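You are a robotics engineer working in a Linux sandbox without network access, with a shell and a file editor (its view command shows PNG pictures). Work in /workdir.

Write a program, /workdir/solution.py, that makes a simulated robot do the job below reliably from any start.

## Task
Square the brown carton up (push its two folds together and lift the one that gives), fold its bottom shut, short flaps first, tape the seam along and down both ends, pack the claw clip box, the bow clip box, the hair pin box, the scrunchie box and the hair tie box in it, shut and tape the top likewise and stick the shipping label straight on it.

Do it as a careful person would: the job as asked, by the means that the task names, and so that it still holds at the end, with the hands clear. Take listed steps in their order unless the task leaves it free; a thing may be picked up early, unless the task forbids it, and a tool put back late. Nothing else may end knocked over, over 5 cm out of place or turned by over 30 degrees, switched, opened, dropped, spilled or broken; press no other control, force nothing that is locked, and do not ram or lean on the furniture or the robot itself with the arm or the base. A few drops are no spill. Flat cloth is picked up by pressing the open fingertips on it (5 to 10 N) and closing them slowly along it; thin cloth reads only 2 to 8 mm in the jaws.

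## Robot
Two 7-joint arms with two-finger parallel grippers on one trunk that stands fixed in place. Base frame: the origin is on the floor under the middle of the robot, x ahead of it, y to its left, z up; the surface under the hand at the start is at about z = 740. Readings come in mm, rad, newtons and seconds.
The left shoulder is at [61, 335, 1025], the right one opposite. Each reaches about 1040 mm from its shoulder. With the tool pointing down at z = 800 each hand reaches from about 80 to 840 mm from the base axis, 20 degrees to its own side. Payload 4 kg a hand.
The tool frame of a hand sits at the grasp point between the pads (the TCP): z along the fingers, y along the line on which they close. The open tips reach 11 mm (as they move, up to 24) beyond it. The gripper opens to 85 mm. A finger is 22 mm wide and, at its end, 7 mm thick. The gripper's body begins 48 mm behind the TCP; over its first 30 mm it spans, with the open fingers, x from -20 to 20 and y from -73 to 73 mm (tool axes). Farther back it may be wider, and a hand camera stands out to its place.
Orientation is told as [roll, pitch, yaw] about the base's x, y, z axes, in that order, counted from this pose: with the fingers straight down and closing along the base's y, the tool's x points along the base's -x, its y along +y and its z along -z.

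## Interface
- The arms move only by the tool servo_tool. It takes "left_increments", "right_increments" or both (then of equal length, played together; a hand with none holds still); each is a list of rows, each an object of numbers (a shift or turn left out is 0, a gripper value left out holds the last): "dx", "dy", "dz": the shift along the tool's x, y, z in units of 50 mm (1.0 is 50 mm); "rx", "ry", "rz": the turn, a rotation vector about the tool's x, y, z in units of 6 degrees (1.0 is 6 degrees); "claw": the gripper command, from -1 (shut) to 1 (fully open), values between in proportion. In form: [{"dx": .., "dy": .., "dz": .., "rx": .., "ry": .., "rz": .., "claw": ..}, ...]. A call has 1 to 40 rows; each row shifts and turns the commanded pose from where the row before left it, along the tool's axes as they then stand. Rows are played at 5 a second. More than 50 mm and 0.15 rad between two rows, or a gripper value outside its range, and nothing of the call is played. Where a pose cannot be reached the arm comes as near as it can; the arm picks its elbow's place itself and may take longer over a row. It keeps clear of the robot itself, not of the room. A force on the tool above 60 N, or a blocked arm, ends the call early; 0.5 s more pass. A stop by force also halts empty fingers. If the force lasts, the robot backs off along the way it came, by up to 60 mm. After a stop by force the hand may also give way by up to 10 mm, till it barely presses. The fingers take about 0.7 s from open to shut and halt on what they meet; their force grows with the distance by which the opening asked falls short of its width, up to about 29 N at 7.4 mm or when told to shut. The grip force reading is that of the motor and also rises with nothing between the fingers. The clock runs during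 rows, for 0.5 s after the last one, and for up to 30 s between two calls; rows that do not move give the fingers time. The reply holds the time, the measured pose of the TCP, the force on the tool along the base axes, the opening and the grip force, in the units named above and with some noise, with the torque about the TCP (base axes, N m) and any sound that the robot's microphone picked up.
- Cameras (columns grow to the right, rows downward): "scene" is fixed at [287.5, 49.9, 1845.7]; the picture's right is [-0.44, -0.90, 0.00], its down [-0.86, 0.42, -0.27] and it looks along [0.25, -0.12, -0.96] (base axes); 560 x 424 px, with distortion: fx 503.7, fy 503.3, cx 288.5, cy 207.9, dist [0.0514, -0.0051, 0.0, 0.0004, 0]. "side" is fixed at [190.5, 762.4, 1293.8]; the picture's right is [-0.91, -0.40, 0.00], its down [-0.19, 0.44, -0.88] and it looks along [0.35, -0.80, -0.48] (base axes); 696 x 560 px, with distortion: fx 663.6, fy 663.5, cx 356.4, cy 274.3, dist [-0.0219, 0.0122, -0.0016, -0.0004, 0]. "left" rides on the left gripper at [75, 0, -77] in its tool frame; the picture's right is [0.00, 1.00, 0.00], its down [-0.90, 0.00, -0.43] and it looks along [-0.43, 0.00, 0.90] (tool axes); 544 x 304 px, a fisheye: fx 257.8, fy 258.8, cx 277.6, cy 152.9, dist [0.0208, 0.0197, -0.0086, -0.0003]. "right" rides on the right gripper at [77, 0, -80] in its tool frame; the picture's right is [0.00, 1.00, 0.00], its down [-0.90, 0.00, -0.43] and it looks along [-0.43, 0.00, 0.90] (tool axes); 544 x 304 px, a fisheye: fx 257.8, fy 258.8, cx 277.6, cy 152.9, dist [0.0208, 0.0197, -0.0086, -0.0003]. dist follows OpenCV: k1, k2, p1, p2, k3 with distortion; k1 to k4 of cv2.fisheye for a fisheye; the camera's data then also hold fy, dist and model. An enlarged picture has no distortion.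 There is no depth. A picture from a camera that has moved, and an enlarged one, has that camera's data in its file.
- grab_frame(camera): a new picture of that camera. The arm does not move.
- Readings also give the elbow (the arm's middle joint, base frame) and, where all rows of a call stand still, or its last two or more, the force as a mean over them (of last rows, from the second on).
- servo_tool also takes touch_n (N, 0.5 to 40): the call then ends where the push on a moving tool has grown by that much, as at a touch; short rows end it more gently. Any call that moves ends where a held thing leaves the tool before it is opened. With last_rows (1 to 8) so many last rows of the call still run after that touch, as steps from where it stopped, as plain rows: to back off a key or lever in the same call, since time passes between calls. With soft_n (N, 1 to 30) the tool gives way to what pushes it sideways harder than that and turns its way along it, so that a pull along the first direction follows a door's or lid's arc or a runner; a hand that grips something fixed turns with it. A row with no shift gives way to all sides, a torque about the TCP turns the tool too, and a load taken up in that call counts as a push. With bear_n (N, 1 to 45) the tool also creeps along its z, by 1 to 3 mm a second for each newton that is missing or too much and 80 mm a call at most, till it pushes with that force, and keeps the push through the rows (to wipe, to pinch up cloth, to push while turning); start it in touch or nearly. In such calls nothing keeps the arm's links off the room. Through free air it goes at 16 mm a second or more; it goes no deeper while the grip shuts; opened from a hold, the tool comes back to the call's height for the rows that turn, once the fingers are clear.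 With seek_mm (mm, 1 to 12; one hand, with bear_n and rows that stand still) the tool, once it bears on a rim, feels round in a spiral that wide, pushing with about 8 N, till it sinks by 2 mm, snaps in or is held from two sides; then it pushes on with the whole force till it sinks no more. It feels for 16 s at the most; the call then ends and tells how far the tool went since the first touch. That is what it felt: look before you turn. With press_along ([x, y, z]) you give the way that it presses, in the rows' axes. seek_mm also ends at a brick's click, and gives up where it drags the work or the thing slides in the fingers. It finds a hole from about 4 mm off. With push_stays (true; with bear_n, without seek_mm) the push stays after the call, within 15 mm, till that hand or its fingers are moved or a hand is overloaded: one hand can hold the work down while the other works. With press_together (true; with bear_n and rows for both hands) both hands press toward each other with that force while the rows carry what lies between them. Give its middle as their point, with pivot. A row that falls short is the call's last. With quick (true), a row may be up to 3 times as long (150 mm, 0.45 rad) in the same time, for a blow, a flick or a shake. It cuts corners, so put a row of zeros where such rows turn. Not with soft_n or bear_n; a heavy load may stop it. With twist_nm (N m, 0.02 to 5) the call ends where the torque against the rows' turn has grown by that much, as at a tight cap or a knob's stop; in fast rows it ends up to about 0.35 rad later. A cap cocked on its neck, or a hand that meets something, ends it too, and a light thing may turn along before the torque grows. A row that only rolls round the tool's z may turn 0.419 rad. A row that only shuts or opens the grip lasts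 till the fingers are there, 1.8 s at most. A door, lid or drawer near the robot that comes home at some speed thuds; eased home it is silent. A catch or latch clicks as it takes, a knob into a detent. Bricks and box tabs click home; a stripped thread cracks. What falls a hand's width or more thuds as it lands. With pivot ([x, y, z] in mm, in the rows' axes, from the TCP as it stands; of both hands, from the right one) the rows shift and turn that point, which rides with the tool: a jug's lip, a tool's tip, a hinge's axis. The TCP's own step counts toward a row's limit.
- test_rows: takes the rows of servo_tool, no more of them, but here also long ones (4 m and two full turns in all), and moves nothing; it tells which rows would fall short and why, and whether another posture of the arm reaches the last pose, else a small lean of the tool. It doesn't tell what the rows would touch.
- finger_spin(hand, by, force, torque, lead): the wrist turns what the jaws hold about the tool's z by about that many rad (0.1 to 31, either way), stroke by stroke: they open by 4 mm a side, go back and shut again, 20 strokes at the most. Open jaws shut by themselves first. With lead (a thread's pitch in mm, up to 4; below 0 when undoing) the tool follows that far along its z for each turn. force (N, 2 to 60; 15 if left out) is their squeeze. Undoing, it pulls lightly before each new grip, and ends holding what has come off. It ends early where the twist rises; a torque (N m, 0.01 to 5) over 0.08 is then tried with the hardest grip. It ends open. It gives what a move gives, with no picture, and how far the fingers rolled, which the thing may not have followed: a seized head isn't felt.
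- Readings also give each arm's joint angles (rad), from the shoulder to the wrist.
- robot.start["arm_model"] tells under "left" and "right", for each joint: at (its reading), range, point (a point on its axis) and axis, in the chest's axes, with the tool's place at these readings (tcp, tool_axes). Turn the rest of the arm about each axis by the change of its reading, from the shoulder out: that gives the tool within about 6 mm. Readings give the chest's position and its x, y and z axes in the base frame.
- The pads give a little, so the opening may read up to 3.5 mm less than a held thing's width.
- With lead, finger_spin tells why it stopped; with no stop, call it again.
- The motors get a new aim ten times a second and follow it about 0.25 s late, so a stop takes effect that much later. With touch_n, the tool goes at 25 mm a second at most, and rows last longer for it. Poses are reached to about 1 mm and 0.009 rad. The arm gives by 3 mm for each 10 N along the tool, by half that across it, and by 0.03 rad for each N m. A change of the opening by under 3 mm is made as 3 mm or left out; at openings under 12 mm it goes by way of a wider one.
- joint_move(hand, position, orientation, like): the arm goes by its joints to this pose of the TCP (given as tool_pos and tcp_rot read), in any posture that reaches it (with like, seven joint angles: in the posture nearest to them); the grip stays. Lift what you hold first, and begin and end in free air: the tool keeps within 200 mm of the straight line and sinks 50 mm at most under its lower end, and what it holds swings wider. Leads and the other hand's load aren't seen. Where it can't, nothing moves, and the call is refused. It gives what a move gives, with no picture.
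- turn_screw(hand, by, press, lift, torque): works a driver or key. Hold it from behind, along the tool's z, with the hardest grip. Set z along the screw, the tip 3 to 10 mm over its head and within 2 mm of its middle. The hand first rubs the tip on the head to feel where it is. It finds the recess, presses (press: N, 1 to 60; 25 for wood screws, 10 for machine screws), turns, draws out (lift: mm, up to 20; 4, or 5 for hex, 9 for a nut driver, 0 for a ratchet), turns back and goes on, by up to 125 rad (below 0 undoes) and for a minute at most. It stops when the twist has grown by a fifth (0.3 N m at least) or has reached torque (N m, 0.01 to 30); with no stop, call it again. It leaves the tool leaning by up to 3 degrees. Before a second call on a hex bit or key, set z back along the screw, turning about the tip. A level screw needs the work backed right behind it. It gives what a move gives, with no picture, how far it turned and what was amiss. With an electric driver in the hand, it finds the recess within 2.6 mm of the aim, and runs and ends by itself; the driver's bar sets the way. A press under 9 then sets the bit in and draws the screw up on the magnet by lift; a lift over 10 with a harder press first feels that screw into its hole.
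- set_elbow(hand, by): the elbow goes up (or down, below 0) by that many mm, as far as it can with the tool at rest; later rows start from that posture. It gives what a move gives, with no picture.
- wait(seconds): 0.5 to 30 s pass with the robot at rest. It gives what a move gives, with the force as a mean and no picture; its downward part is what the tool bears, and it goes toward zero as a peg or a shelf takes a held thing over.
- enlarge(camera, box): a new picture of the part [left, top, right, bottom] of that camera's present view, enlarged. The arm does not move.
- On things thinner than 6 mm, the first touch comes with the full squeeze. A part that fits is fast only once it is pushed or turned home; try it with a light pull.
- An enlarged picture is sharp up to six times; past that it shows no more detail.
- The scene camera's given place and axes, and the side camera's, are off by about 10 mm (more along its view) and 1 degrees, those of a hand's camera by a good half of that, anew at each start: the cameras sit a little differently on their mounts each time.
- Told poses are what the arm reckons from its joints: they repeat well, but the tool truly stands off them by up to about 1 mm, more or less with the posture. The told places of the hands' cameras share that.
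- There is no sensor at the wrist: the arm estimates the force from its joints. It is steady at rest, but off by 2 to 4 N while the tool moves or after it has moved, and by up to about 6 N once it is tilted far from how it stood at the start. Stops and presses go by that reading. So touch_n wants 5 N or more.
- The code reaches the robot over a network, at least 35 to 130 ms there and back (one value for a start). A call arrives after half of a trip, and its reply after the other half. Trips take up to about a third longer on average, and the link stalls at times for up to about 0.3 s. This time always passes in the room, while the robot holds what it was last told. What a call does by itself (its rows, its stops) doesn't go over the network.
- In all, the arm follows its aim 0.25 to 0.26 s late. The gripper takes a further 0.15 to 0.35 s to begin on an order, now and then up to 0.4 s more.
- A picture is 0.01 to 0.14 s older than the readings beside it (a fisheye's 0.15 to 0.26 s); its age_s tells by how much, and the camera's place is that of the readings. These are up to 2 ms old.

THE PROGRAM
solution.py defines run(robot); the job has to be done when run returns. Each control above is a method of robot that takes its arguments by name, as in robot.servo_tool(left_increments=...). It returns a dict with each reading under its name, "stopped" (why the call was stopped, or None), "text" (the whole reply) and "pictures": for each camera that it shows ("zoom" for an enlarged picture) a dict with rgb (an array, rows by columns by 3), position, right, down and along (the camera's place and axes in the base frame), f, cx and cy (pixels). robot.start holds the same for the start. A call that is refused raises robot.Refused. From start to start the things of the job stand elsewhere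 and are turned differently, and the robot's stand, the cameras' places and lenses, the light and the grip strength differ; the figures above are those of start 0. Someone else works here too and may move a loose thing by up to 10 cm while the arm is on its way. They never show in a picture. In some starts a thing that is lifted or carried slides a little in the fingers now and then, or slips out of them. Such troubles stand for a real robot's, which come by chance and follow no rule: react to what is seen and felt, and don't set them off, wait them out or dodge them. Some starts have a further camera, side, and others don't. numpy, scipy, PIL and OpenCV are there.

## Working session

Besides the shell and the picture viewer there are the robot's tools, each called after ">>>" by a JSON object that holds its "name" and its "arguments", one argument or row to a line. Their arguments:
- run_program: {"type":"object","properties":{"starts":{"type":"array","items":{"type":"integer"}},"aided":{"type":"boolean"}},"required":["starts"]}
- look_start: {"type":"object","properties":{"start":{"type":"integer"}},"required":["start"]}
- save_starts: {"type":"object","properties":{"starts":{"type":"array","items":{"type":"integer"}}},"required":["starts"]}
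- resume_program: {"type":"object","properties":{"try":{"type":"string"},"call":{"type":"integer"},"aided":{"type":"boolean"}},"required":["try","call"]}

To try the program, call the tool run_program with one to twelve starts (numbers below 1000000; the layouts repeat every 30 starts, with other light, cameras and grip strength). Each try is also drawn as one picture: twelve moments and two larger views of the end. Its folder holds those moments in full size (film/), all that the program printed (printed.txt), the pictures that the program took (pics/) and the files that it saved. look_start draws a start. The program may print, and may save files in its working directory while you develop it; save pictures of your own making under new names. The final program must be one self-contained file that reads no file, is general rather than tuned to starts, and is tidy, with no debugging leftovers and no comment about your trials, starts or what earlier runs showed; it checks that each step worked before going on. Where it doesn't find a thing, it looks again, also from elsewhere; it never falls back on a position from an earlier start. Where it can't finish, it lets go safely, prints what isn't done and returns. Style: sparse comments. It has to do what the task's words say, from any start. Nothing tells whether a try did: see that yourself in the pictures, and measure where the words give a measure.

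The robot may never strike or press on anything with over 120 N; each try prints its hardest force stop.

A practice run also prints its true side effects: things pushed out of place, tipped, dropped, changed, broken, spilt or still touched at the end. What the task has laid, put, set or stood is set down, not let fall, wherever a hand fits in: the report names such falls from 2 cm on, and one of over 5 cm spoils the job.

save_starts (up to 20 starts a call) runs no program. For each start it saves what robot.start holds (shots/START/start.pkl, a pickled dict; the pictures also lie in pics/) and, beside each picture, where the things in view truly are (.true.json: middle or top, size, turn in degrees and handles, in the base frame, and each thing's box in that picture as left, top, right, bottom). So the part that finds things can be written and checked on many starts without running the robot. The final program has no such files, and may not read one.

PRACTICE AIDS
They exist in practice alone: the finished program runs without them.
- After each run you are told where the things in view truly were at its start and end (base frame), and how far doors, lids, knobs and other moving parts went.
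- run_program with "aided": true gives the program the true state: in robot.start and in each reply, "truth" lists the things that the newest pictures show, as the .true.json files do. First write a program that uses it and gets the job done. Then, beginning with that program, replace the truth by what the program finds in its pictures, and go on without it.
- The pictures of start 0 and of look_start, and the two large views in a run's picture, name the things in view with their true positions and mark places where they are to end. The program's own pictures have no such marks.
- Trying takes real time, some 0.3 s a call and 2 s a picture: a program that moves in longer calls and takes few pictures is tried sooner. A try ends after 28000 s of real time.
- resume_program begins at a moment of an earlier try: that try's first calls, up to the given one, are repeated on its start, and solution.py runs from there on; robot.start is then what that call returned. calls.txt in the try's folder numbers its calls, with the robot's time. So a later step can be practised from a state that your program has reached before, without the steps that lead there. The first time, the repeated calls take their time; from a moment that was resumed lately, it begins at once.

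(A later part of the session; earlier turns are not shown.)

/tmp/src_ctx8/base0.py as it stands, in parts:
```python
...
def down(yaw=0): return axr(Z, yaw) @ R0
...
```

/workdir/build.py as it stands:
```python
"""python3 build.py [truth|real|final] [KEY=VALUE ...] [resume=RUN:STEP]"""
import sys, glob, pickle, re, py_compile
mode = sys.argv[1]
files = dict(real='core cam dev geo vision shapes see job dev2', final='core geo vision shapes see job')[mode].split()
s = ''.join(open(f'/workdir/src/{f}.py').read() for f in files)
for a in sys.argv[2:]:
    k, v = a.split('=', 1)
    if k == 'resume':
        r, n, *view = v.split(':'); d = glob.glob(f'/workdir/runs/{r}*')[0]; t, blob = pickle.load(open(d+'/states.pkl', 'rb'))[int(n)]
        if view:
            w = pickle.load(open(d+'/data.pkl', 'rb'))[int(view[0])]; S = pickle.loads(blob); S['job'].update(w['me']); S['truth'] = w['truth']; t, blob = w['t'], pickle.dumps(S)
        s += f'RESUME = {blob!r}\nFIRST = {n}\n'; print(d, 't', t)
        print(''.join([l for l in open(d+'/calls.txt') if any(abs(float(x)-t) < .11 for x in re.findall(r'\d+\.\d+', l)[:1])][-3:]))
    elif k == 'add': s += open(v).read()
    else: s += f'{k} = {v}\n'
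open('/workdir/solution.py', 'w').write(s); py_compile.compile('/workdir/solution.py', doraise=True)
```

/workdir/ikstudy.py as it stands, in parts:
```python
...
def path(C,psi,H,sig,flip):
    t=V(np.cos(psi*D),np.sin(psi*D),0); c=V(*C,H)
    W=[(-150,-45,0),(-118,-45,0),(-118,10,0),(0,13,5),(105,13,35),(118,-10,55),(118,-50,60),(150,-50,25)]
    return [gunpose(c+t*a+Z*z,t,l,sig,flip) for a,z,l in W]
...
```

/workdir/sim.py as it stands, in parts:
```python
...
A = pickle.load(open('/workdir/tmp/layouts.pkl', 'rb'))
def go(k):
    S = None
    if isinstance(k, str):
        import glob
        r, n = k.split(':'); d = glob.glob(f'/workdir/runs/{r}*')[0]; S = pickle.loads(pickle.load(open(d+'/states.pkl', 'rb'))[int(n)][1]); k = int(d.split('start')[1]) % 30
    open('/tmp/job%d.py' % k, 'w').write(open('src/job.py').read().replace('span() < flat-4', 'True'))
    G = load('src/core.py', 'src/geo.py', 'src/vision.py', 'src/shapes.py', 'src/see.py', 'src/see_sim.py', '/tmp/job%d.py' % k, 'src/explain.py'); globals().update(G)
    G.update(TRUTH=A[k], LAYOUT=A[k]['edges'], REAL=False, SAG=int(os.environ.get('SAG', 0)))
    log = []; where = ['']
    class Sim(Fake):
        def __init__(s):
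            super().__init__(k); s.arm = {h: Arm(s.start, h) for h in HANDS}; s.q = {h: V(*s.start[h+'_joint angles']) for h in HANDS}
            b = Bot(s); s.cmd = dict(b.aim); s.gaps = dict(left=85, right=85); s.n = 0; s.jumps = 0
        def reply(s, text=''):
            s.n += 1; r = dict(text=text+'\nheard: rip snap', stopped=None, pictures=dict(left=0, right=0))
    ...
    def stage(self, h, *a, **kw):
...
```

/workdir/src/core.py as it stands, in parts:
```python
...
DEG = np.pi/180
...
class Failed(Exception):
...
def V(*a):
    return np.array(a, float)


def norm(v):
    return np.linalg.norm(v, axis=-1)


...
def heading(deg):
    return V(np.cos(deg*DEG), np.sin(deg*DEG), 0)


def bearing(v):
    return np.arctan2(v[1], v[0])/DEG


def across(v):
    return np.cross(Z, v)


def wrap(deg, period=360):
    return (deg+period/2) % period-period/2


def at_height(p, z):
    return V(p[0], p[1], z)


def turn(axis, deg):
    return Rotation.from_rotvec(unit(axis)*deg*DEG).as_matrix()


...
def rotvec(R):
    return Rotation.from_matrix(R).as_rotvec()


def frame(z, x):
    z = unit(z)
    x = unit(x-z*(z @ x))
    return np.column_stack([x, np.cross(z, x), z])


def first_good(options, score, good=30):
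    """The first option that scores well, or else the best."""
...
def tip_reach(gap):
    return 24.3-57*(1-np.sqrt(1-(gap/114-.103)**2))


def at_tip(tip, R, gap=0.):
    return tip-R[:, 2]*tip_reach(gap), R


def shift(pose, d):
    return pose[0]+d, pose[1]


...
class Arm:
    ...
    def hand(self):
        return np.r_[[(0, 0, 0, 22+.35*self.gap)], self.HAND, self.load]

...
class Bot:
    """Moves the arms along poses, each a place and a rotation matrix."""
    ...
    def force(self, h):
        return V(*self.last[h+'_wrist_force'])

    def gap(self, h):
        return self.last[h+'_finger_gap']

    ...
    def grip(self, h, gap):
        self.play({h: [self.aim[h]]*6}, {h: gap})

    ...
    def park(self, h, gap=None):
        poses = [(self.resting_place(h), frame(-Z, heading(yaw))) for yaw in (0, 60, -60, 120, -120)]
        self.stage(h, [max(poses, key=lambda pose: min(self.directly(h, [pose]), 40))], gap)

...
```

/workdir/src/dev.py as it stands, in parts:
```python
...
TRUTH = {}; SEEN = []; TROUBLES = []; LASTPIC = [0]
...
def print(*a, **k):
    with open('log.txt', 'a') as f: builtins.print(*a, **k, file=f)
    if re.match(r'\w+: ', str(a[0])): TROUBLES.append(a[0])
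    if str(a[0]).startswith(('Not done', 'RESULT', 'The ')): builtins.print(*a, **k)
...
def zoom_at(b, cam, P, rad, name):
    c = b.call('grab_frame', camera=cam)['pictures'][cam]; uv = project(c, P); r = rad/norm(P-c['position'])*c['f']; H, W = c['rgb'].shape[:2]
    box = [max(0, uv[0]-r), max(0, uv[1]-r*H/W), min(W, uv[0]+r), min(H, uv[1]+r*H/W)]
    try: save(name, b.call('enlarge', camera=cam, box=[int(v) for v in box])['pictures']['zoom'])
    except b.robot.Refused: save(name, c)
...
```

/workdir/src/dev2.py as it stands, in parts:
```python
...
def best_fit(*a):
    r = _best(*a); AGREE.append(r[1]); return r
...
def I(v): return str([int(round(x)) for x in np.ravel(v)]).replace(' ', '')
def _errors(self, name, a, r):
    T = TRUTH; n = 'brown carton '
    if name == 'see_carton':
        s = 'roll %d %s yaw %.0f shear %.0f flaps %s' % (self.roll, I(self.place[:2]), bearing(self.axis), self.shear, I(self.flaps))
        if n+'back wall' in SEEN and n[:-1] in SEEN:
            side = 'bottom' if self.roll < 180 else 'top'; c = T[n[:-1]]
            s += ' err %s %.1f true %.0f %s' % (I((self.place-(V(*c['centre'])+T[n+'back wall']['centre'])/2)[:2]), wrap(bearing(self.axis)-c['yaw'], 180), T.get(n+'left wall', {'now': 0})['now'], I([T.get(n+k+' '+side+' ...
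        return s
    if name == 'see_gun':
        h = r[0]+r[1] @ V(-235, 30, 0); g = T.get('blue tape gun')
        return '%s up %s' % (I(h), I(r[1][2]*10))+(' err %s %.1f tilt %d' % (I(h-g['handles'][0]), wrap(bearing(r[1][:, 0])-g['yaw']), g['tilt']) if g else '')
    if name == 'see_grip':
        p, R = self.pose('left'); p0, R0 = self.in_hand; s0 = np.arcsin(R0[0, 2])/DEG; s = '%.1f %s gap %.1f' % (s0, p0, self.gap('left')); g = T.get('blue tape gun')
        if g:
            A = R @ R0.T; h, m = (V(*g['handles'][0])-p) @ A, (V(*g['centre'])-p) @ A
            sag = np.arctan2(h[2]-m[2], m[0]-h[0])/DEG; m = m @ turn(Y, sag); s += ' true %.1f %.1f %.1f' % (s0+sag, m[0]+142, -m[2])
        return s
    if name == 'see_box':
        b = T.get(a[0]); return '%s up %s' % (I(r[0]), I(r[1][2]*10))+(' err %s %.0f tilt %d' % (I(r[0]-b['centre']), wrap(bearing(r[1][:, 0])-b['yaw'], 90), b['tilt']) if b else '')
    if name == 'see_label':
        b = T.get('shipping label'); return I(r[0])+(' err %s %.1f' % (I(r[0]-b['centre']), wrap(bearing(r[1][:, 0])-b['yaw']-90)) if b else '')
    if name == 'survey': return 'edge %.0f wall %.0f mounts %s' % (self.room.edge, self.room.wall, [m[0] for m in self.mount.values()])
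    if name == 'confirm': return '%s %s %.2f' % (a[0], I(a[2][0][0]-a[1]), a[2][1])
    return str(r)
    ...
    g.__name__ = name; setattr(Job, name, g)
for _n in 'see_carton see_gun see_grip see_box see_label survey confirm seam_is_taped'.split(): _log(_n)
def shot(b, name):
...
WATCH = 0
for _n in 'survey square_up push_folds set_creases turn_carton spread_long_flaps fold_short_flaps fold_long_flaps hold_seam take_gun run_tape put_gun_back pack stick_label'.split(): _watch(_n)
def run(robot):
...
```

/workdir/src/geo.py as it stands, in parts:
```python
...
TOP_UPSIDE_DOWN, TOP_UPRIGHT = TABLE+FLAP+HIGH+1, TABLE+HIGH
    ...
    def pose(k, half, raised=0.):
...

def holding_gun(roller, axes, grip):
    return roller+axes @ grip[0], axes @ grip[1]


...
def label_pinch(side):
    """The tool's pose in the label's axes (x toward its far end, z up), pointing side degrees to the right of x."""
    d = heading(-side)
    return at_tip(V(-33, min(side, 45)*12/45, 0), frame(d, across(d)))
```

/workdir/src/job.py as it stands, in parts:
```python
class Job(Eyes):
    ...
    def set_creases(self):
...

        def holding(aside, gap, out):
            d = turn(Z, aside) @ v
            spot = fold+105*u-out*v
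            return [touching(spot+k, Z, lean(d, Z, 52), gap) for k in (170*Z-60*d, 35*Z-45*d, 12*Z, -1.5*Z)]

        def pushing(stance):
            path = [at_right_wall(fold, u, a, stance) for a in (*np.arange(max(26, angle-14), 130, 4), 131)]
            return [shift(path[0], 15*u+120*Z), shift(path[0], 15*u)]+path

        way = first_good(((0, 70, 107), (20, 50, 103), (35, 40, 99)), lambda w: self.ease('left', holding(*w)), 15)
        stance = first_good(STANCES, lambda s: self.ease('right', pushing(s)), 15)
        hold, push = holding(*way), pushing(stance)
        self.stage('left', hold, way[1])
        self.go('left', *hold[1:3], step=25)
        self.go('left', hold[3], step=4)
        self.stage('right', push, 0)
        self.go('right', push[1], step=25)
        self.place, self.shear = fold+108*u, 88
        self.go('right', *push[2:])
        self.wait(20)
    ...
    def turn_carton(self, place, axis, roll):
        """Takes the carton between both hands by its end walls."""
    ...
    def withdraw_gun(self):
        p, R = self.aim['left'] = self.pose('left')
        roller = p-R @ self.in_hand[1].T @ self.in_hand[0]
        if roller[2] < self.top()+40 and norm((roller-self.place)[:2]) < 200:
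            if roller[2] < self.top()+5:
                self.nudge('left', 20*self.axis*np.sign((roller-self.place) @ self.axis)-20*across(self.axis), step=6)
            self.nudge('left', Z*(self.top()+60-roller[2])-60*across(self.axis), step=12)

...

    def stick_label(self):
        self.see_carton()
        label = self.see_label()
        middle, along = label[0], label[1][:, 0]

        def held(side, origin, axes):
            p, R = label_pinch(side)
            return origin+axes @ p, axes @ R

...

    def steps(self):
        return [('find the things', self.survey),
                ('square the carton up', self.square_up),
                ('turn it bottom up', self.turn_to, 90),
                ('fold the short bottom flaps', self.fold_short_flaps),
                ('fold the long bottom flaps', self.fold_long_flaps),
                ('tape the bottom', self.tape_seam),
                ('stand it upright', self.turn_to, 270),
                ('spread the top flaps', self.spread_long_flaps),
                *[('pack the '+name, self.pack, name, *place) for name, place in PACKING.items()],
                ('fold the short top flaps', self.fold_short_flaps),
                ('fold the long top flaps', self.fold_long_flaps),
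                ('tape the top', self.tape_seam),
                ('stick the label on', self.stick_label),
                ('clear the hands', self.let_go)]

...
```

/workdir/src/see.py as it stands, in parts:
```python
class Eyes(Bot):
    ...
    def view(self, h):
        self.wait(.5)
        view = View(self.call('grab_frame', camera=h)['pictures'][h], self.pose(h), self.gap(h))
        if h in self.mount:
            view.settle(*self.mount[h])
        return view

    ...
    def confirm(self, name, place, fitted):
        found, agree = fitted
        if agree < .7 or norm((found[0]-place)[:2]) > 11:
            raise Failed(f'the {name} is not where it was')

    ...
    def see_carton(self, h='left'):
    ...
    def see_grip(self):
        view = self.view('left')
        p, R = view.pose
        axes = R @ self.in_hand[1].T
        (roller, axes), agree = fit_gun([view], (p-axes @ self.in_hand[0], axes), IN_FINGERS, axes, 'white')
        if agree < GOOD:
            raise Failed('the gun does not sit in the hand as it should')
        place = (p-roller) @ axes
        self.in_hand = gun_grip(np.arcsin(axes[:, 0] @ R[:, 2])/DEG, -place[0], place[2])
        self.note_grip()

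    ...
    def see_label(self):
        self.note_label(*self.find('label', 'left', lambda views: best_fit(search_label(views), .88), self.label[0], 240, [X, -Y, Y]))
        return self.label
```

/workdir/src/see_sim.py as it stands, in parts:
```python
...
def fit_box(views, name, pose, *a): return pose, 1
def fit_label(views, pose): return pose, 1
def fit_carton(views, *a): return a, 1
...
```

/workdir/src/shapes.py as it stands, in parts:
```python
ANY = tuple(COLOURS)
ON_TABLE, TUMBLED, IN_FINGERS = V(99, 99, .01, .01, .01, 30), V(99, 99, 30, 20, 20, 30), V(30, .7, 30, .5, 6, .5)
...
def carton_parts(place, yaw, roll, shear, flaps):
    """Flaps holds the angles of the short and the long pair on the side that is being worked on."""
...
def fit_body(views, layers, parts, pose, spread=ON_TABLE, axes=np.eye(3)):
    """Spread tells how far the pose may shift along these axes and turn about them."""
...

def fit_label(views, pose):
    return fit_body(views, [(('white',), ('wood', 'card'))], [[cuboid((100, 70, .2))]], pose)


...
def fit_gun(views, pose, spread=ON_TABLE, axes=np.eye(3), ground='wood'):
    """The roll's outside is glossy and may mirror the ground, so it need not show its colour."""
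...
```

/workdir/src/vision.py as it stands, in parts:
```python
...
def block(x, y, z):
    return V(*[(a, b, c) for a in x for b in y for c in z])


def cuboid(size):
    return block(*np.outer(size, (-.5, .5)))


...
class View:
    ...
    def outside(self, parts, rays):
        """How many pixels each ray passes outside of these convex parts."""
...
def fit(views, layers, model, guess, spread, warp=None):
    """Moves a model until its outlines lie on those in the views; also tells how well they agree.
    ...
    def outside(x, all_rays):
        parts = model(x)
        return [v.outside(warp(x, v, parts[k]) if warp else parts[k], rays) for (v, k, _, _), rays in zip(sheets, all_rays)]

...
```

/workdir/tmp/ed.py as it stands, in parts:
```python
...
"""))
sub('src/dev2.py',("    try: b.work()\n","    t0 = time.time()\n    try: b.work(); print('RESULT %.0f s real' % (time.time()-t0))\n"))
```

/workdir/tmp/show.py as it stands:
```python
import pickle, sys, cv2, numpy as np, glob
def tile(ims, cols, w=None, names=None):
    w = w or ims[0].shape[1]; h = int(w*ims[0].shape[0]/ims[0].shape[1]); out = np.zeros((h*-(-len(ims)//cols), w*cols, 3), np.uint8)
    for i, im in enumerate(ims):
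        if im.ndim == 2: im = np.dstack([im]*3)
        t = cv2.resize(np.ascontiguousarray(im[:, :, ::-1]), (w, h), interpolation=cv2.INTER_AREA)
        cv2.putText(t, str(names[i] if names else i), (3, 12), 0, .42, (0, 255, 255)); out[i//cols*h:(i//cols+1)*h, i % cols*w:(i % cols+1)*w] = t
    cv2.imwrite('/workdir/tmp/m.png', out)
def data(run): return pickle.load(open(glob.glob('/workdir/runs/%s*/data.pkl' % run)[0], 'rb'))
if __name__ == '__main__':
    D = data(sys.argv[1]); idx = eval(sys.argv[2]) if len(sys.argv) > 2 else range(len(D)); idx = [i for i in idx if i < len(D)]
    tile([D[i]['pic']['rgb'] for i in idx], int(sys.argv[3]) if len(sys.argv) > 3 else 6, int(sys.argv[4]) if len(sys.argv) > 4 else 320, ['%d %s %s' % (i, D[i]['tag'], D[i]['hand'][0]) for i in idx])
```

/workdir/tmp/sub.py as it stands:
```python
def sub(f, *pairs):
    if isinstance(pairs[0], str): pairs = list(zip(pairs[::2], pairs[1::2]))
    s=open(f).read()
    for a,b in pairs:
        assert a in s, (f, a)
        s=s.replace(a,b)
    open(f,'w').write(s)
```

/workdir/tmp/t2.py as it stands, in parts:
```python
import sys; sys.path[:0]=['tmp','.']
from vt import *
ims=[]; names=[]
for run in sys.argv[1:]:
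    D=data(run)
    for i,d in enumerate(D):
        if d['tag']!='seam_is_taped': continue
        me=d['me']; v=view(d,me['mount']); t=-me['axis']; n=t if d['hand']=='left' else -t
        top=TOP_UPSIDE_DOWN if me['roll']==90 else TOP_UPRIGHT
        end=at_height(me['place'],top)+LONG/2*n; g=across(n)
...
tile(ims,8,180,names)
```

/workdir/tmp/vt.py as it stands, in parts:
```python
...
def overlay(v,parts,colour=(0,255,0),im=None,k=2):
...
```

>>> {"name": "resume_program", "arguments": {
  "try": "061_start77",
  "call": 180,
  "aided": true
}}

```text
start 77: the program ran to its end; ended at 581 s after 98 calls; force stops 0; side effects: none; picture: runs/064_start77/film.png
truly, at the start (base frame, mm): claw clip box middle [603.0, -483.0, 761.0], turned 164.0 degrees; brown carton inside top [430.0, 9.0, 818.0], turned -84.0 degrees; bow clip box middle [511.0, -451.0, 757.0], turned 159.0 degrees; hair pin box middle [628.0, -420.0, 754.0], turned 160.0 degrees; scrunchie box middle [537.0, -350.0, 761.0], turned 166.0 degrees; hair tie box middle [646.0, -358.0, 758.0], turned 163.0 degrees; shipping label middle [484.0, 403.0, 815.0], turned -94.0 degrees; brown carton left wall middle [467.0, 43.0, 748.0], turned to 2.0 degrees (shut 90.0, open 0.0); brown carton left bottom flap middle [387.0, 35.0, 748.0], turned to 0.0 degrees (shut 90.0, open 0.0); brown carton left top flap middle [546.0, 50.0, 748.0], turned to 0.0 degrees (shut 90.0, open 0.0); brown carton front bottom flap middle [386.0, 4.0, 742.0], turned to 0.0 degrees (shut 90.0, open 0.0); brown carton front top flap middle [553.0, 21.0, 742.0], turned to 0.0 degrees (shut 90.0, open 0.0); blue tape gun middle [498.0, 236.0, 769.0], turned 4.0 degrees; white order tray middle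 [578.0, -406.0, 747.0], turned 162.0 degrees; brown carton back wall middle [484.0, -137.0, 751.0], turned to 178.0 degrees (shut 90.0, open 0.0); brown carton back bottom flap middle [401.0, -145.0, 751.0], turned to 0.0 degrees (shut 90.0, open 0.0)
truly, at the end (base frame, mm): brown carton middle [439.0, -1.0, 861.0], turned -130.0 degrees; claw clip box middle [603.0, -483.0, 761.0], turned 164.0 degrees; brown carton inside top [498.0, -50.0, 901.0], turned -130.0 degrees; bow clip box middle [511.0, -451.0, 757.0], turned 159.0 degrees; hair pin box middle [628.0, -420.0, 754.0], turned 160.0 degrees; scrunchie box middle [537.0, -350.0, 761.0], turned 166.0 degrees; hair tie box middle [646.0, -358.0, 758.0], turned 163.0 degrees; shipping label middle [484.0, 403.0, 815.0], turned -94.0 degrees; brown carton right bottom flap middle [453.0, -105.0, 899.0], turned to 95.9 degrees (shut 90.0, open 0.0); brown carton right wall middle [428.0, -133.0, 861.0], turned to 88.4 degrees (shut 90.0, open 0.0); brown carton back bottom flap middle [525.0, -78.0, 907.0], turned to 90.1 degrees (shut 90.0, open 0.0); brown carton front bottom flap middle [469.0, -25.0, 907.0], turned to 90.3 degrees (shut 90.0, open 0.0); brown carton back wall middle [555.0, -102.0, 861.0], turned to 91.6 degrees (shut 90.0, open 0.0); brown carton right top flap middle [428.0, -133.0, 782.0], turned to -0.0 degrees (shut 90.0, open 0.0); brown carton left bottom flap middle [540.0, 2.0, 903.0], turned to 90.0 degrees (shut 90.0, open 0.0); brown carton back top flap middle [554.0, -102.0, 778.0], turned to 0.9 degrees (shut 90.0, open 0.0)
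truly, parts that move: brown carton left wall turns from 90 (shut) to 0 (open) degrees: 2 at the start, 2 to 132.1 on the way, 88.4 at the end; brown carton left bottom flap turns from 90 (shut) to 0 (open) degrees: 0 at the start, 0 to 146.8 on the way, 90 at the end; brown carton left top flap turns from 90 (shut) to 0 (open) degrees: 0 at the start, 0 to 0 on the way, -0 at the end; brown carton front bottom flap turns from 90 (shut) to 0 (open) degrees: 0 at the start, 0 to 90.3 on the way, 90.3 at the end; brown carton front top flap turns from 90 (shut) to 0 (open) degrees: 0 at the start, 0 to 1.2 on the way, 1 at the end; brown carton back wall turns from 90 (shut) to 0 (open) degrees: 178 at the start, 47.9 to 178 on the way, 91.6 at the end; brown carton back bottom flap turns from 90 (shut) to 0 (open) degrees: 0 at the start, 0 to 90.1 on the way, 90.1 at the end; brown carton right bottom flap turns from 90 (shut) to 0 (open) degrees: -0 at the start, -0 to 158 on the way, 95.9 at the end
RESULT 257 s real, 0 troubles:
```

```bash
cd /workdir; grep -c REFUSED runs/064_start77/log.txt; grep -v REFUSED runs/064_start77/log.txt | cut -c1-200; python3 tmp/t2.py 064_start77
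```

```text
17
#5 tape the bottom t=406
    see_carton @0 roll 90 [498,-52] yaw -131 shear 88 flaps [90,90,51,52] [97]
    see_gun @1 [405,210,769] up [0,0,10] err [-1,-2,0] 0.7 tilt 0 [98]
    confirm tape gun [1,1,0] 0.95
take_gun t=433 l[0,1,-4] r[-1,0,1] bbf=52 fbf=52 ftf=1 lbf=89 lw=88 | c[440,1,861] y-131 t90
    see_grip @3 37.3 [-191.3   30.     6.9] gap 22.0 true 38.2 190.8 5.2 []
    confirm carton [0,1,0] 0.97
hold_seam t=473 l[0,2,-5] r[-1,-1,8] bbf=90 bw=92 fbf=90 lbf=90 lw=88 rbf=96 | c[440,1,861] y-131 t90
    see_grip @5 37.5 [-191.3   30.     6.9] gap 22.0 true 38.2 190.8 5.1 []
      go [-2,0,3] [0,0,4] [1,0,10] 4 False
      go [3,1,0] [6,2,-2] [-3,0,7] 14 False
      go [0,0,-1] [4,0,-5] [-3,0,7] 14 False
      go [0,0,-1] [3,1,-5] [-3,0,7] 14 False
      go [0,0,-1] [3,0,-5] [-2,0,7] 14 True
run_tape t=535 l[1,1,-4] r[0,0,0] bbf=90 bw=92 fbf=90 lbf=90 lw=88 rbf=96 rw=88 | c[439,-1,861] y-130 t90
put_gun_back t=557 l[0,0,-1] r[0,-1,1] bbf=90 fbf=90 ftf=1 lbf=90 lw=88 | c[439,-1,861] y-130 t90
    see_gun @6 [401,207,769] up [0,0,10] err [-1,0,0] 0.2 tilt 0 [99]
    see_carton @7 roll 90 [498,-53] yaw -130 shear 88 flaps [90,90,90,90] err [1,-2] 0.3 true 88 [90,96,90,90] [96]
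    seam_is_taped @7+3 True [96]
RESULT 257 s real, 0 troubles: 
```

```bash
cd /workdir && awk '/^#16/,/RESULT/' runs/061_start73/log.txt | cut -c1-200; for s in 70 73 75; do echo == $s; awk '/^#8/,/^#13/' runs/061_start$s/log.txt | grep -B3 -A6 "not where" | cut -c1-170; done; grep -h "label middle" -o runs/061_start73/printed.txt | head -1
```

```text
#16 stick the label on t=1599
    see_carton @115 roll 270 [479,-48] yaw -132 shear 89 flaps [90,90,90,90] err [1,-1] 0.2 true 88 [94,93,90,90] [96]
    see_label @116 [477,454,815] err [0,1,0] 0.5 [94]
    confirm label [-1,0,0] 0.96
    see_carton @118 roll 270 [480,-49] yaw -132 shear 89 flaps [90,90,90,90] err [1,-2] 0.2 true 88 [94,93,90,90] [89]
The label sits askew.
stick_label t=1692 l[-1,2,2] r[0,1,1] bbf=90 btf=90 bw=92 ftf=90 ltf=94 lw=88 rtf=93 rw=88 | c[537,-97,788] y-132 t90
#17 clear the hands t=1692
RESULT 2093 s real, 3 troubles: tape_seam: the left arm has no clear way; pack: the carton is not where it was; pack: the carton is not where it was
== 70
    see_box @76 [590,-359,761] up [0,0,10] err [-1,-1,0] 0 tilt 0 [97]
    confirm scrunchie box [-37,-34,0] 0.60
pack t=975 l[0,1,2] r[0,-1,0] bbf=90 fbf=90 ftf=-27 lbf=90 rbf=90 rw=89 | c[551,-120,787] y-136 t90
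pack: the scrunchie box is not where it was
    see_carton @78 roll 270 [495,-66] yaw -136 shear 89 flaps [2,0,-28,-31] err [-2,-1] -0.1 true 89 [1,0,-27,-32] [90]
    see_box @79+2 [508,-399,761] up [0,0,10] err [-2,-1,0] 0 tilt 0 [97,96]
    confirm scrunchie box [3,0,0] 0.98
    confirm carton [2,3,0] 0.79
    see_carton @83 roll 270 [496,-66] yaw -136 shear 89 flaps [2,0,-27,-31] err [-1,-1] -0.1 true 89 [1,0,-27,-32] [88]
pack t=1035 l[0,0,2] r[0,-1,1] bbf=90 btf=-32 bw=91 ftf=-27 ltf=1 lw=89 rw=89 | c[551,-120,787] y-136 t90
== 73
    confirm claw clip box [0,0,0] 0.98
    confirm carton [4,12,0] 0.82
pack t=996 l[-1,0,1] r[0,0,-1] btf=-31 bw=92 fbf=90 ftf=-24 ltf=1 lw=88 rw=88 | c[538,-100,787] y-132 t90
pack: the carton is not where it was
    see_carton @69 roll 270 [480,-49] yaw -132 shear 89 flaps [2,0,-24,-30] err [0,1] -0.1 true 88 [1,0,-24,-31] [92]
    see_box @70 [652,-408,761] up [0,0,10] err [3,0,0] 1 tilt 0 [98]
    confirm claw clip box [-1,1,0] 0.98
    confirm carton [4,12,0] 0.83
pack t=1043 l[0,0,0] r[0,0,-1] btf=-31 bw=92 fbf=90 ftf=-24 ltf=1 lw=88 rw=88 | c[538,-100,787] y-132 t90
pack: the carton is not where it was
    see_carton @73 roll 270 [480,-48] yaw -132 shear 89 flaps [2,0,-24,-30] err [0,1] -0.1 true 88 [1,0,-24,-31] [92]
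    see_box @74 [655,-408,761] up [0,0,10] err [3,0,0] -0 tilt 0 [98]
    confirm claw clip box [-1,0,0] 0.98
    confirm carton [4,10,0] 0.82
    see_carton @77 roll 270 [481,-48] yaw -132 shear 89 flaps [1,1,-24,-31] err [1,1] -0.1 true 88 [1,0,-24,-31] [91]
pack t=1110 l[0,1,0] r[0,0,0] btf=-31 bw=92 ftf=-24 ltf=1 lw=88 rbf=90 rw=88 | c[538,-100,787] y-132 t90
== 75
    see_box @76 [472,-497,761] up [0,0,10] err [1,0,0] -0 tilt 0 [98]
    confirm scrunchie box [-46,33,0] 0.97
pack t=1001 l[-1,1,1] r[1,-2,0] fbf=90 ftf=-26 rbf=90 rtf=1 rw=88 | c[552,-166,787] y-125 t90
pack: the scrunchie box is not where it was
    see_carton @78 roll 270 [487,-125] yaw -124 shear 88 flaps [2,2,-26,-31] err [0,0] 0.8 true 88 [2,1,-26,-32] [89]
    see_box @79 [426,-463,761] up [0,0,10] err [0,0,0] 0 tilt 0 [98]
    confirm scrunchie box [0,-1,0] 0.91
    confirm carton [3,-1,0] 0.86
    STOP stopped in row 34 (right hand): the force on the tool changed by as much as was  t=1047 [-1.1, 1.2, 0.1] [1.2, -0.9, -0.7]
    see_carton @82 roll 270 [487,-125] yaw -124 shear 88 flaps [2,2,-26,-31] err [0,0] 0.8 true 88 [2,1,-26,-32] [88]
```

```bash
cd /workdir && python3 - <<'EOF'
import sys; sys.path[:0]=['tmp']
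from show import *
D=data('061_start73'); D2=data('061_start76')
tile([D[i]['pic']['rgb'] for i in (116,117,118)]+[D2[-1]['pic']['rgb']],4,400)
for i in (117,118): print(D[i]['truth']['shipping label'], D[i]['t'])
EOF
awk '$2>1610' runs/061_start73/calls.txt | cut -c1-100 | tr '\n' ';'; ls runs/061_start73/film
```

```text
{'name': 'shipping label', 'centre': [477.0, 453.0, 815.0], 'size': [70.0, 100.0, 0.0], 'yaw': -103.0, 'tilt': 0, 'foot_top_z': [813.0, 816.0]} 1618.4
{'name': 'shipping label', 'centre': [431.0, -2.0, 835.0], 'size': [70.0, 100.0, 0.0], 'yaw': -17.0, 'tilt': 0, 'foot_top_z': [834.0, 835.0]} 1691.5
721 1611.4 s servo_tool;722 1612.5 s wait;723 1612.6 s grab_frame;724 1613.7 s servo_tool;725 1617.3 s servo_tool;726 1618.4 s wait;727 1618.5 s grab_frame;728 1620.0 s servo_tool;729 1623.0 s servo_tool;730 1625.5 s servo_tool;731 1629.7 s servo_tool;732 1631.9 s servo_tool;733 1632.7 s servo_tool;734 1640.8 s joint_move;735 1641.9 s servo_tool;736 1643.5 s servo_tool;737 1645.5 s servo_tool;738 1648.6 s servo_tool;739 1649.6 s servo_tool;740 1651.2 s servo_tool;741 1653.8 s servo_tool;742 1655.9 s servo_tool;743 1657.9 s servo_tool;744 1659.2 s servo_tool;745 1663.5 s servo_tool;746 1666.8 s servo_tool;747 1670.0 s servo_tool;748 1673.0 s servo_tool;749 1676.0 s servo_tool;750 1682.5 s servo_tool;751 1684.1 s servo_tool;752 1687.2 s servo_tool;753 1690.4 s servo_tool;754 1691.5 s wait;755 1691.7 s grab_frame;756 1693.6 s wait;757 1696.3 s servo_tool;758 1697.9 s servo_tool;00_0s.png
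01_55s.png
02_102s.png
03_185s.png
04_261s.png
05_413s.png
06_575s.png
07_850s.png
08_996s.png
09_1227s.png
10_1436s.png
11_1698s.png
```

View /workdir/tmp/m.png

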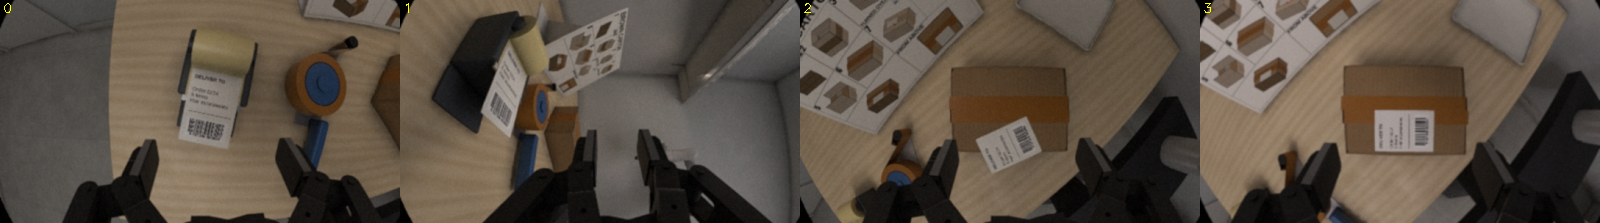

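```bash
cd /workdir && cat > tmp/e.py <<'EOF'
from sub import sub
s = open('src/job.py').read()
a, b = s.index("    def stick_label(self):"), s.index("    def steps(self):")
s = s[:a]+'''    def take_label(self):
        """Peels the label off, held in a way that lets the arm lay it too."""
        self.see_carton()
        label = self.see_label()

        def ease(side, yaw):
            return min(self.ease('left', peeling(*label, side)), self.ease('left', laying(self.place, heading(yaw), label_pinch(side))))

        ways = [(side, yaw) for yaw in (bearing(-self.axis), 60, 70, 80, 90) for side in (35, 50, 65, 80)]
        side, yaw = first_good(ways, lambda way: ease(*way), 15)
        if yaw != ways[0][1]:
            self.turn_carton(self.place, -heading(yaw), 270)
            self.see_carton()
        _, before, pinch, peeled, high = path = peeling(*label, side)
        self.stage('left', path, 30)
        self.confirm('label', label[0], fit_label([self.view('left')], label))
        self.go('left', before)
        if self.go('left', pinch, step=8, touch_n=12):
            raise Failed('the hand met something on its way to the label')
        self.grip('left', 0)
        self.go('left', peeled, step=4)
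        self.go('left', high, step=20)
        return label_pinch(side)

    def stick_label(self):
        pinch, t = self.take_label(), -self.axis

        def dab(along, height):
            return at_tip(label_place(self.place, t)+along*t+height*Z, frame(-Z, t), 34)

        for _ in range(3):
            above, _, low, out, clear = path = laying(self.place, t, pinch)
            self.stage('left', path[1:])
            self.stage('right', [dab(70, 130), dab(38, 0), dab(-40, 0)], 34, alone=True)
            believed, pinch = pinch, self.see_pinch(pinch)
            if norm(believed[0]-pinch[0]) < 6 and norm(rotvec(believed[1].T @ pinch[1])) < 3*DEG:
                break
            self.park('right')
        _, _, low, out, clear = laying(self.place, t, pinch)
        self.go('left', low, step=5)
        self.go('right', dab(38, 60), dab(38, 15))
        self.go('right', dab(38, -4), step=4)
        self.go('right', dab(38, 5), dab(22, 5), dab(22, -4), step=4)
        self.grip('left', 14)
        self.go('left', out, step=5)
        self.go('left', clear)
        self.park('left')
        for a, b in ((22, 5), (5, -12), (-12, -27), (-27, -40), (-40, 41)):
            self.go('right', dab(a, 12), dab(b, 12), dab(b, -4), step=4)
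        self.go('right', dab(41, 90), step=20)
        self.see_carton()
        (_, axes), agree = fit_label(self.views, (label_place(self.place, t), frame(Z, t)))
        if agree < .7:
            raise Failed('the label is not on the carton')
        if abs(axes[:, 1] @ self.axis) > np.sin(5*DEG):
            print('The label sits askew.')

'''+s[b:]
open('src/job.py', 'w').write(s)
open('src/geo.py', 'a').write('''

def peeling(middle, axes, side):
    axes = frame(Z, axes[:, 0])
    pinch, along = holding(middle, axes, label_pinch(side)), axes[:, 0]
    before = shift(pinch, -60*pinch[1][:, 2])
    return [shift(before, 130*Z), before, pinch, shift(pinch, 50*(Z-along)), shift(pinch, 200*Z-70*along)]


def label_place(place, t):
    return at_height(place+39*across(t), TOP_UPRIGHT)


def laying(place, t, pinch):
    """The label is held with its far end up, so that it meets the carton only where it is pressed down."""
    axes = turn(across(t), 25) @ frame(Z, t)
    low = holding(label_place(place, t)+22*Z-33*t+33*axes[:, 0], axes, pinch)
    out = shift(low, -35*low[1][:, 2])
    return [shift(low, 100*Z), shift(low, 45*Z), low, out, shift(out, 90*Z)]
''')
sub('src/geo.py', "def holding_gun(roller, axes, grip):\n    return roller+axes @ grip[0], axes @ grip[1]", "def holding(origin, axes, grip):\n    return origin+axes @ grip[0], axes @ grip[1]\n\n\ndef held(pose, grip):\n    axes = pose[1] @ grip[1].T\n    return pose[0]-axes @ grip[0], axes", "holding_gun(", "holding(")
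sub('src/job.py', "holding_gun(", "holding(", "        def holding(aside, gap, out):", "        def pressing(aside, gap, out):", "self.ease('left', holding(*w))", "self.ease('left', pressing(*w))", "hold, push = holding(*way)", "hold, push = pressing(*way)",
 "        p, R = self.aim['left'] = self.pose('left')\n        roller = p-R @ self.in_hand[1].T @ self.in_hand[0]\n", "        self.aim['left'] = self.pose('left')\n        roller = held(self.aim['left'], self.in_hand)[0]\n")
sub('src/see.py', """        p, R = view.pose
        axes = R @ self.in_hand[1].T
        (roller, axes), agree = fit_gun([view], (p-axes @ self.in_hand[0], axes), IN_FINGERS, axes, 'white')
""", """        (p, R), gun = view.pose, held(view.pose, self.in_hand)
        (roller, axes), agree = fit_gun([view], gun, IN_FINGERS, gun[1], 'white')
""")
open('src/see.py', 'a').write('''
    def see_pinch(self, pinch):
        """The right camera tells how the label sits in the left hand."""
        view, (p, R) = self.view('right'), self.pose('left')
        middle, axes = held((p, R), pinch)
        pivot = p+R[:, 2]*tip_reach(0)
        starts = [(pivot+T @ (middle-pivot), T @ axes) for T in (turn(axes[:, 2], angle) for angle in (0, 25, -25))]
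        (middle, axes), agree = best_fit(fit_label([view], start, axes) for start in starts)
        if agree < .7:
            raise Failed('the label is not in the hand')
        return (p-middle) @ axes, axes.T @ R
''')
sub('src/shapes.py', """def fit_label(views, pose):
    return fit_body(views, [(('white',), ('wood', 'card'))], [[cuboid((100, 70, .2))]], pose)""", """def fit_label(views, pose, axes=np.eye(3)):
    return fit_body(views, [(('white',), ('wood', 'card'))], [[cuboid((100, 70, .2))]], pose, ON_TABLE, axes)""")
sub('src/dev2.py', "    if name == 'survey': return", """    if name == 'see_pinch':
        b = TRUTH.get('shipping label'); m, A = held(self.pose('left'), r); return 'moved %s %.1f' % (I(r[0]-a[0][0]), rotvec(r[1] @ a[0][1].T)[2]/DEG)+' err %s %.1f tilt %d' % (I((m-b['centre']) @ frame(Z, A[:, 0])), wrap(bearing(A[:, 0])-b['yaw']-90), b['tilt'])
    if name == 'survey': return""", "see_label survey", "see_label see_pinch survey", "pack stick_label", "pack take_label stick_label")
sub('src/see_sim.py', "def fit_label(views, pose): return pose, 1", "def fit_label(views, pose, *a): return pose, 1")
EOF
python3 tmp/e.py; python3 sim.py 061_start73:16 061_start70:16 061_start75:16 061_start76:16; cat > exp/lab.py <<'EOF'
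_g2 = Bot.go
def _go2(self, h, *a, **k):
    r = _g2(self, h, *a, **k)
    if sys._getframe(1).f_code.co_name in ('take_label', 'stick_label') and SHOT[0] < 11:
        SHOT[0] += 1; p, R = self.pose('left'); zoom_at(self, 'side' if 'side' in CAMS else 'scene', p+40*R[:, 2], 110, 'l%02d' % SHOT[0]); b = TRUTH['shipping label']
        print('   label', SHOT[0], h, 'yaw to tool %.0f' % wrap(b['yaw']+90-bearing(R[:, 2])), I((V(*b['centre'])-p) @ R), b['tilt'], I(self.force('left')), self.gap('left'), self.last['left_grip_force'])
    return r
Bot.go = _go2
EOF
python3 build.py real resume=061_start73:16 add=exp/lab.py
```

```text
13 ok calls 30 jumps 1 spot [480. -50.] 48 ARMS:park270:-9:l:7:6:[1706]:[377  17 992]:[464  -5 854]
10 ok calls 31 jumps 2 spot [490. -60.] 44 
15 ok calls 32 jumps 3 spot [ 480. -120.] 60 ARMS:park270:-7:l:7:6:[1706]:[375 -77 979]:[465 -85 854]
16 ok calls 31 jumps 2 spot [490. -10.] 40 
/workdir/runs/061_start73 t 1599.2
715 1599.2 s wait
```

>>> {"name": "resume_program", "arguments": {
  "try": "061_start73",
  "call": 715,
  "aided": true
}}

```text
start 73: the program ran to its end; ended at 1691 s after 73 calls; force stops 0; side effects: none; picture: runs/065_start73/film.png
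truly, at the start (base frame, mm): brown carton middle [440.0, 16.0, 742.0], turned -98.0 degrees; claw clip box middle [645.0, -408.0, 761.0], turned -163.0 degrees; brown carton inside top [401.0, 21.0, 818.0], turned -98.0 degrees; bow clip box middle [550.0, -431.0, 757.0], turned -168.0 degrees; hair pin box middle [632.0, -341.0, 754.0], turned -167.0 degrees; scrunchie box middle [518.0, -331.0, 761.0], turned -161.0 degrees; hair tie box middle [614.0, -280.0, 758.0], turned -164.0 degrees; shipping label middle [477.0, 453.0, 815.0], turned -103.0 degrees; brown carton left top flap middle [523.0, 34.0, 748.0], turned to 0.0 degrees (shut 90.0, open 0.0); brown carton front top flap middle [523.0, 4.0, 742.0], turned to 0.0 degrees (shut 90.0, open 0.0); brown carton left wall middle [444.0, 46.0, 748.0], turned to 2.0 degrees (shut 90.0, open 0.0); blue tape gun middle [483.0, 262.0, 769.0], turned -15.0 degrees; carton leaflet middle [776.0, 54.0, 873.0], turned -86.0 degrees; white order tray middle [582.0, -356.0, 747.0], turned -165.0 degrees; brown carton left bottom flap middle [365.0, 57.0, 748.0], turned to 0.0 degrees (shut 90.0, open 0.0); brown carton front bottom flap middle [357.0, 28.0, 742.0], turned to 0.0 degrees (shut 90.0, open 0.0)
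truly, at the end (base frame, mm): brown carton middle [536.0, -98.0, 788.0], turned -132.0 degrees; shipping label middle [447.0, -27.0, 835.0], turned -42.0 degrees; blue tape gun middle [480.0, 260.0, 769.0], turned -15.0 degrees; label feeder middle [510.0, 446.0, 793.0], turned -103.0 degrees; brown carton right top flap middle [431.0, -98.0, 828.0], turned to 92.4 degrees (shut 90.0, open 0.0); white order tray middle [582.0, -356.0, 747.0], turned -165.0 degrees; brown carton right wall middle [406.0, -127.0, 787.0], turned to 88.5 degrees (shut 90.0, open 0.0); brown carton front top flap middle [508.0, -73.0, 833.0], turned to 89.8 degrees (shut 90.0, open 0.0); brown carton left top flap middle [525.0, 2.0, 826.0], turned to 94.5 degrees (shut 90.0, open 0.0); brown carton back top flap middle [448.0, -23.0, 833.0], turned to 90.2 degrees (shut 90.0, open 0.0)
truly, parts that move: brown carton left top flap turns from 90 (shut) to 0 (open) degrees: 0 at the start, 0 to 155.8 on the way, 94.5 at the end; brown carton front top flap turns from 90 (shut) to 0 (open) degrees: 0 at the start, -47.1 to 89.8 on the way, 89.8 at the end; brown carton left wall turns from 90 (shut) to 0 (open) degrees: 2 at the start, 2 to 88.5 on the way, 88.5 at the end; brown carton left bottom flap turns from 90 (shut) to 0 (open) degrees: 0 at the start, 0 to 96.3 on the way, 89.7 at the end; brown carton front bottom flap turns from 90 (shut) to 0 (open) degrees: 0 at the start, 0 to 90.4 on the way, 89.9 at the end; brown carton back bottom flap turns from 90 (shut) to 0 (open) degrees: 50.6 at the start, 50.6 to 90.3 on the way, 89.9 at the end; brown carton right bottom flap turns from 90 (shut) to 0 (open) degrees: 88.2 at the start, 88.2 to 90.8 on the way, 89.7 at the end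; brown carton right wall turns from 90 (shut) to 0 (open) degrees: 88.5 at the start, 88.4 to 88.5 on the way, 88.5 at the end
RESULT 206 s real, 0 troubles:
```

```bash
cd /workdir && grep -v REFUSED runs/065_start73/log.txt | cut -c1-200; python3 - <<'EOF'
import sys; sys.path[:0]=['tmp']
from show import *
D=data('065_start73'); fs=sorted(glob.glob('runs/065*/l*.png'))
tile([d['pic']['rgb'] for d in D if d['tag']=='see_pinch']+[cv2.imread(f)[:,:,::-1] for f in fs[2:9]],4,400)
EOF
```

```text
#16 stick the label on t=1575
    see_carton @0 roll 270 [479,-48] yaw -132 shear 89 flaps [90,90,90,90] err [1,0] -0.0 true 88 [94,92,90,90] [95]
    see_label @1 [477,454,815] err [0,1,0] 0.4 [94]
    confirm label [-1,0,0] 0.96
   label 1 left yaw to tool 35 [10,-2,114] 0 [0,6,2] 30.4 0.0
   label 2 left yaw to tool 35 [10,-1,54] 0 [-1,7,1] 30.4 0.0
   label 3 left yaw to tool 36 [9,-8,53] 12 [0,6,2] 0.3 34.5
   label 4 left yaw to tool 36 [9,-9,53] 13 [0,6,1] 0.3 34.6
take_label t=1609 l[0,6,1] r[-1,-1,-1] btf=90 ftf=90 rtf=92 rw=88 | c[536,-98,787] y-132 t90
    see_pinch @3 moved [3,3,0] -28.7 err [4,-2,5] 3.8 tilt 34 [98]
    see_pinch @4 moved [0,0,0] -0.8 err [4,0,5] -0.2 tilt 35 [97]
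   label 5 left yaw to tool 67 [31,7,45] 17 [-1,6,1] 0.3 34.0
   label 6 right yaw to tool 67 [31,7,45] 17 [-1,6,1] 0.3 34.3
   label 7 right yaw to tool 67 [30,6,44] 28 [-1,6,1] 0.3 34.1
   label 8 right yaw to tool 67 [30,6,44] 27 [-1,6,1] 0.3 34.5
   label 9 left yaw to tool 67 [33,-8,81] 4 [0,5,1] 14.1 0.1
   label 10 left yaw to tool 67 [67,-89,98] 4 [-1,6,1] 14.1 0.0
   label 11 right yaw to tool 168 [301,-193,275] 0 [0,0,1] 14.1 0.0
    see_carton @5 roll 270 [479,-49] yaw -132 shear 89 flaps [90,90,90,90] err [1,-1] -0.1 true 88 [94,92,90,90] [90]
stick_label t=1684 l[-1,2,2] r[0,2,-1] bbf=90 btf=90 bw=92 fbf=90 ftf=90 lbf=90 ltf=94 lw=88 rtf=92 rw=88 | c[536,-98,788] y-132 t90
#17 clear the hands t=1684
RESULT 206 s real, 0 troubles: 
```

View /workdir/tmp/m.png

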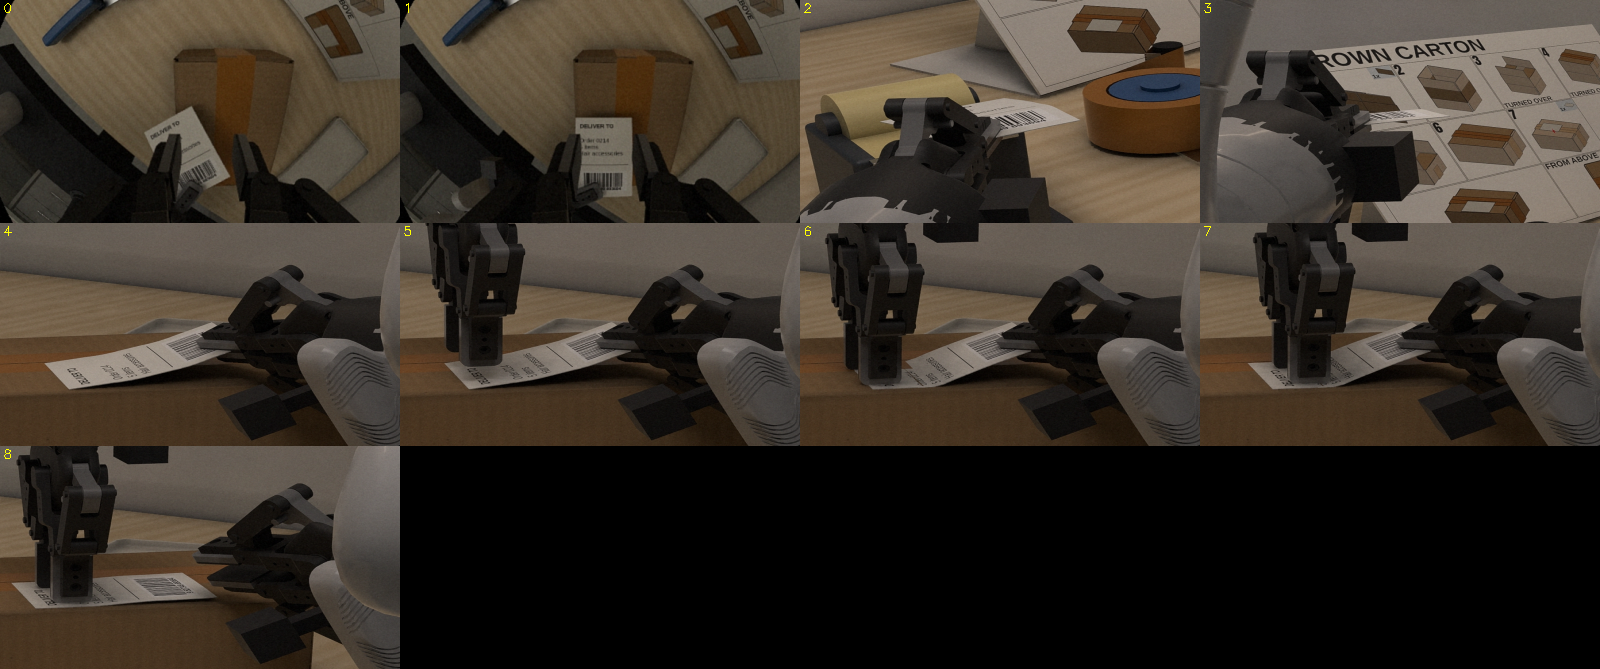

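```bash
cd /workdir && cat > tmp/e.py <<'EOF'
from sub import sub
sub('src/geo.py', "The label is held with its far end up, so that it meets the carton only where it is pressed down.", "The label is held sloping, so that its far end meets the carton first.", "place+39*across(t)", "place+37.5*across(t)")
EOF
python3 tmp/e.py; cat > tmp/t5.py <<'EOF'
import sys; sys.path[:0]=['tmp','.']
from vt import *
ims=[]; E={}
for s in (70,73,75,76):
    run='061_start%d'%s; D=data(run)
    for i,d in enumerate(D):
        me=d['me']
        if d['tag']=='confirm_carton' and me['way_back']:
            v=view(d,me['mount']); out=[]
            for name,foreign in (('any',ANY),('bg',('grey','wood','blue')),('mask',ANY)):
                if name=='mask':
                    p,R=v.pose; w=me['way_back'][1]/2+8; v.clear&=v.outside([p+block((-52,52),(-w,w),(-15,48))@R.T],v.rays)>0
                x,agree=fit([v],[(('card',),foreign)],lambda x:[carton_parts(x,x[2],270,x[3],x[4:])],(*me['place'][:2],bearing(me['axis']),me['shear'],*me['flaps']),V(99,99,30,1.5,5,5,10,10))
                E.setdefault(name,[]).append((norm(x[:2]-me['place'][:2]),agree*100))
                if name=='any' and (E[name][-1][0]>8 or agree<.78): ims.append(overlay(v,carton_parts(x,x[2],270,x[3],x[4:])))
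for k,e in E.items(): e=np.array(e); print(k,e[:,0].round().astype(int),e[:,1].round().astype(int))
tile(ims[:3],3,500)
EOF
python3 tmp/t5.py
```

```text
any [ 6  2  7  4  3 12 13 10  9  3  2  2  3  3  1  3  2  2  1  6  5  1] [86 86 77 79 88 82 83 82 80 76 83 87 79 81 80 86 84 85 85 80 79 89]
bg [2 2 1 4 2 1 1 1 1 2 2 2 4 4 2 3 1 1 2 3 3 1] [89 91 86 81 93 87 85 85 86 88 86 90 90 91 87 87 93 90 89 87 83 93]
mask [2 1 2 9 2 2 1 2 2 5 2 2 5 5 7 2 1 2 3 9 8 1] [91 90 89 83 93 85 86 87 85 83 88 90 92 92 91 85 93 92 92 85 85 93]
```

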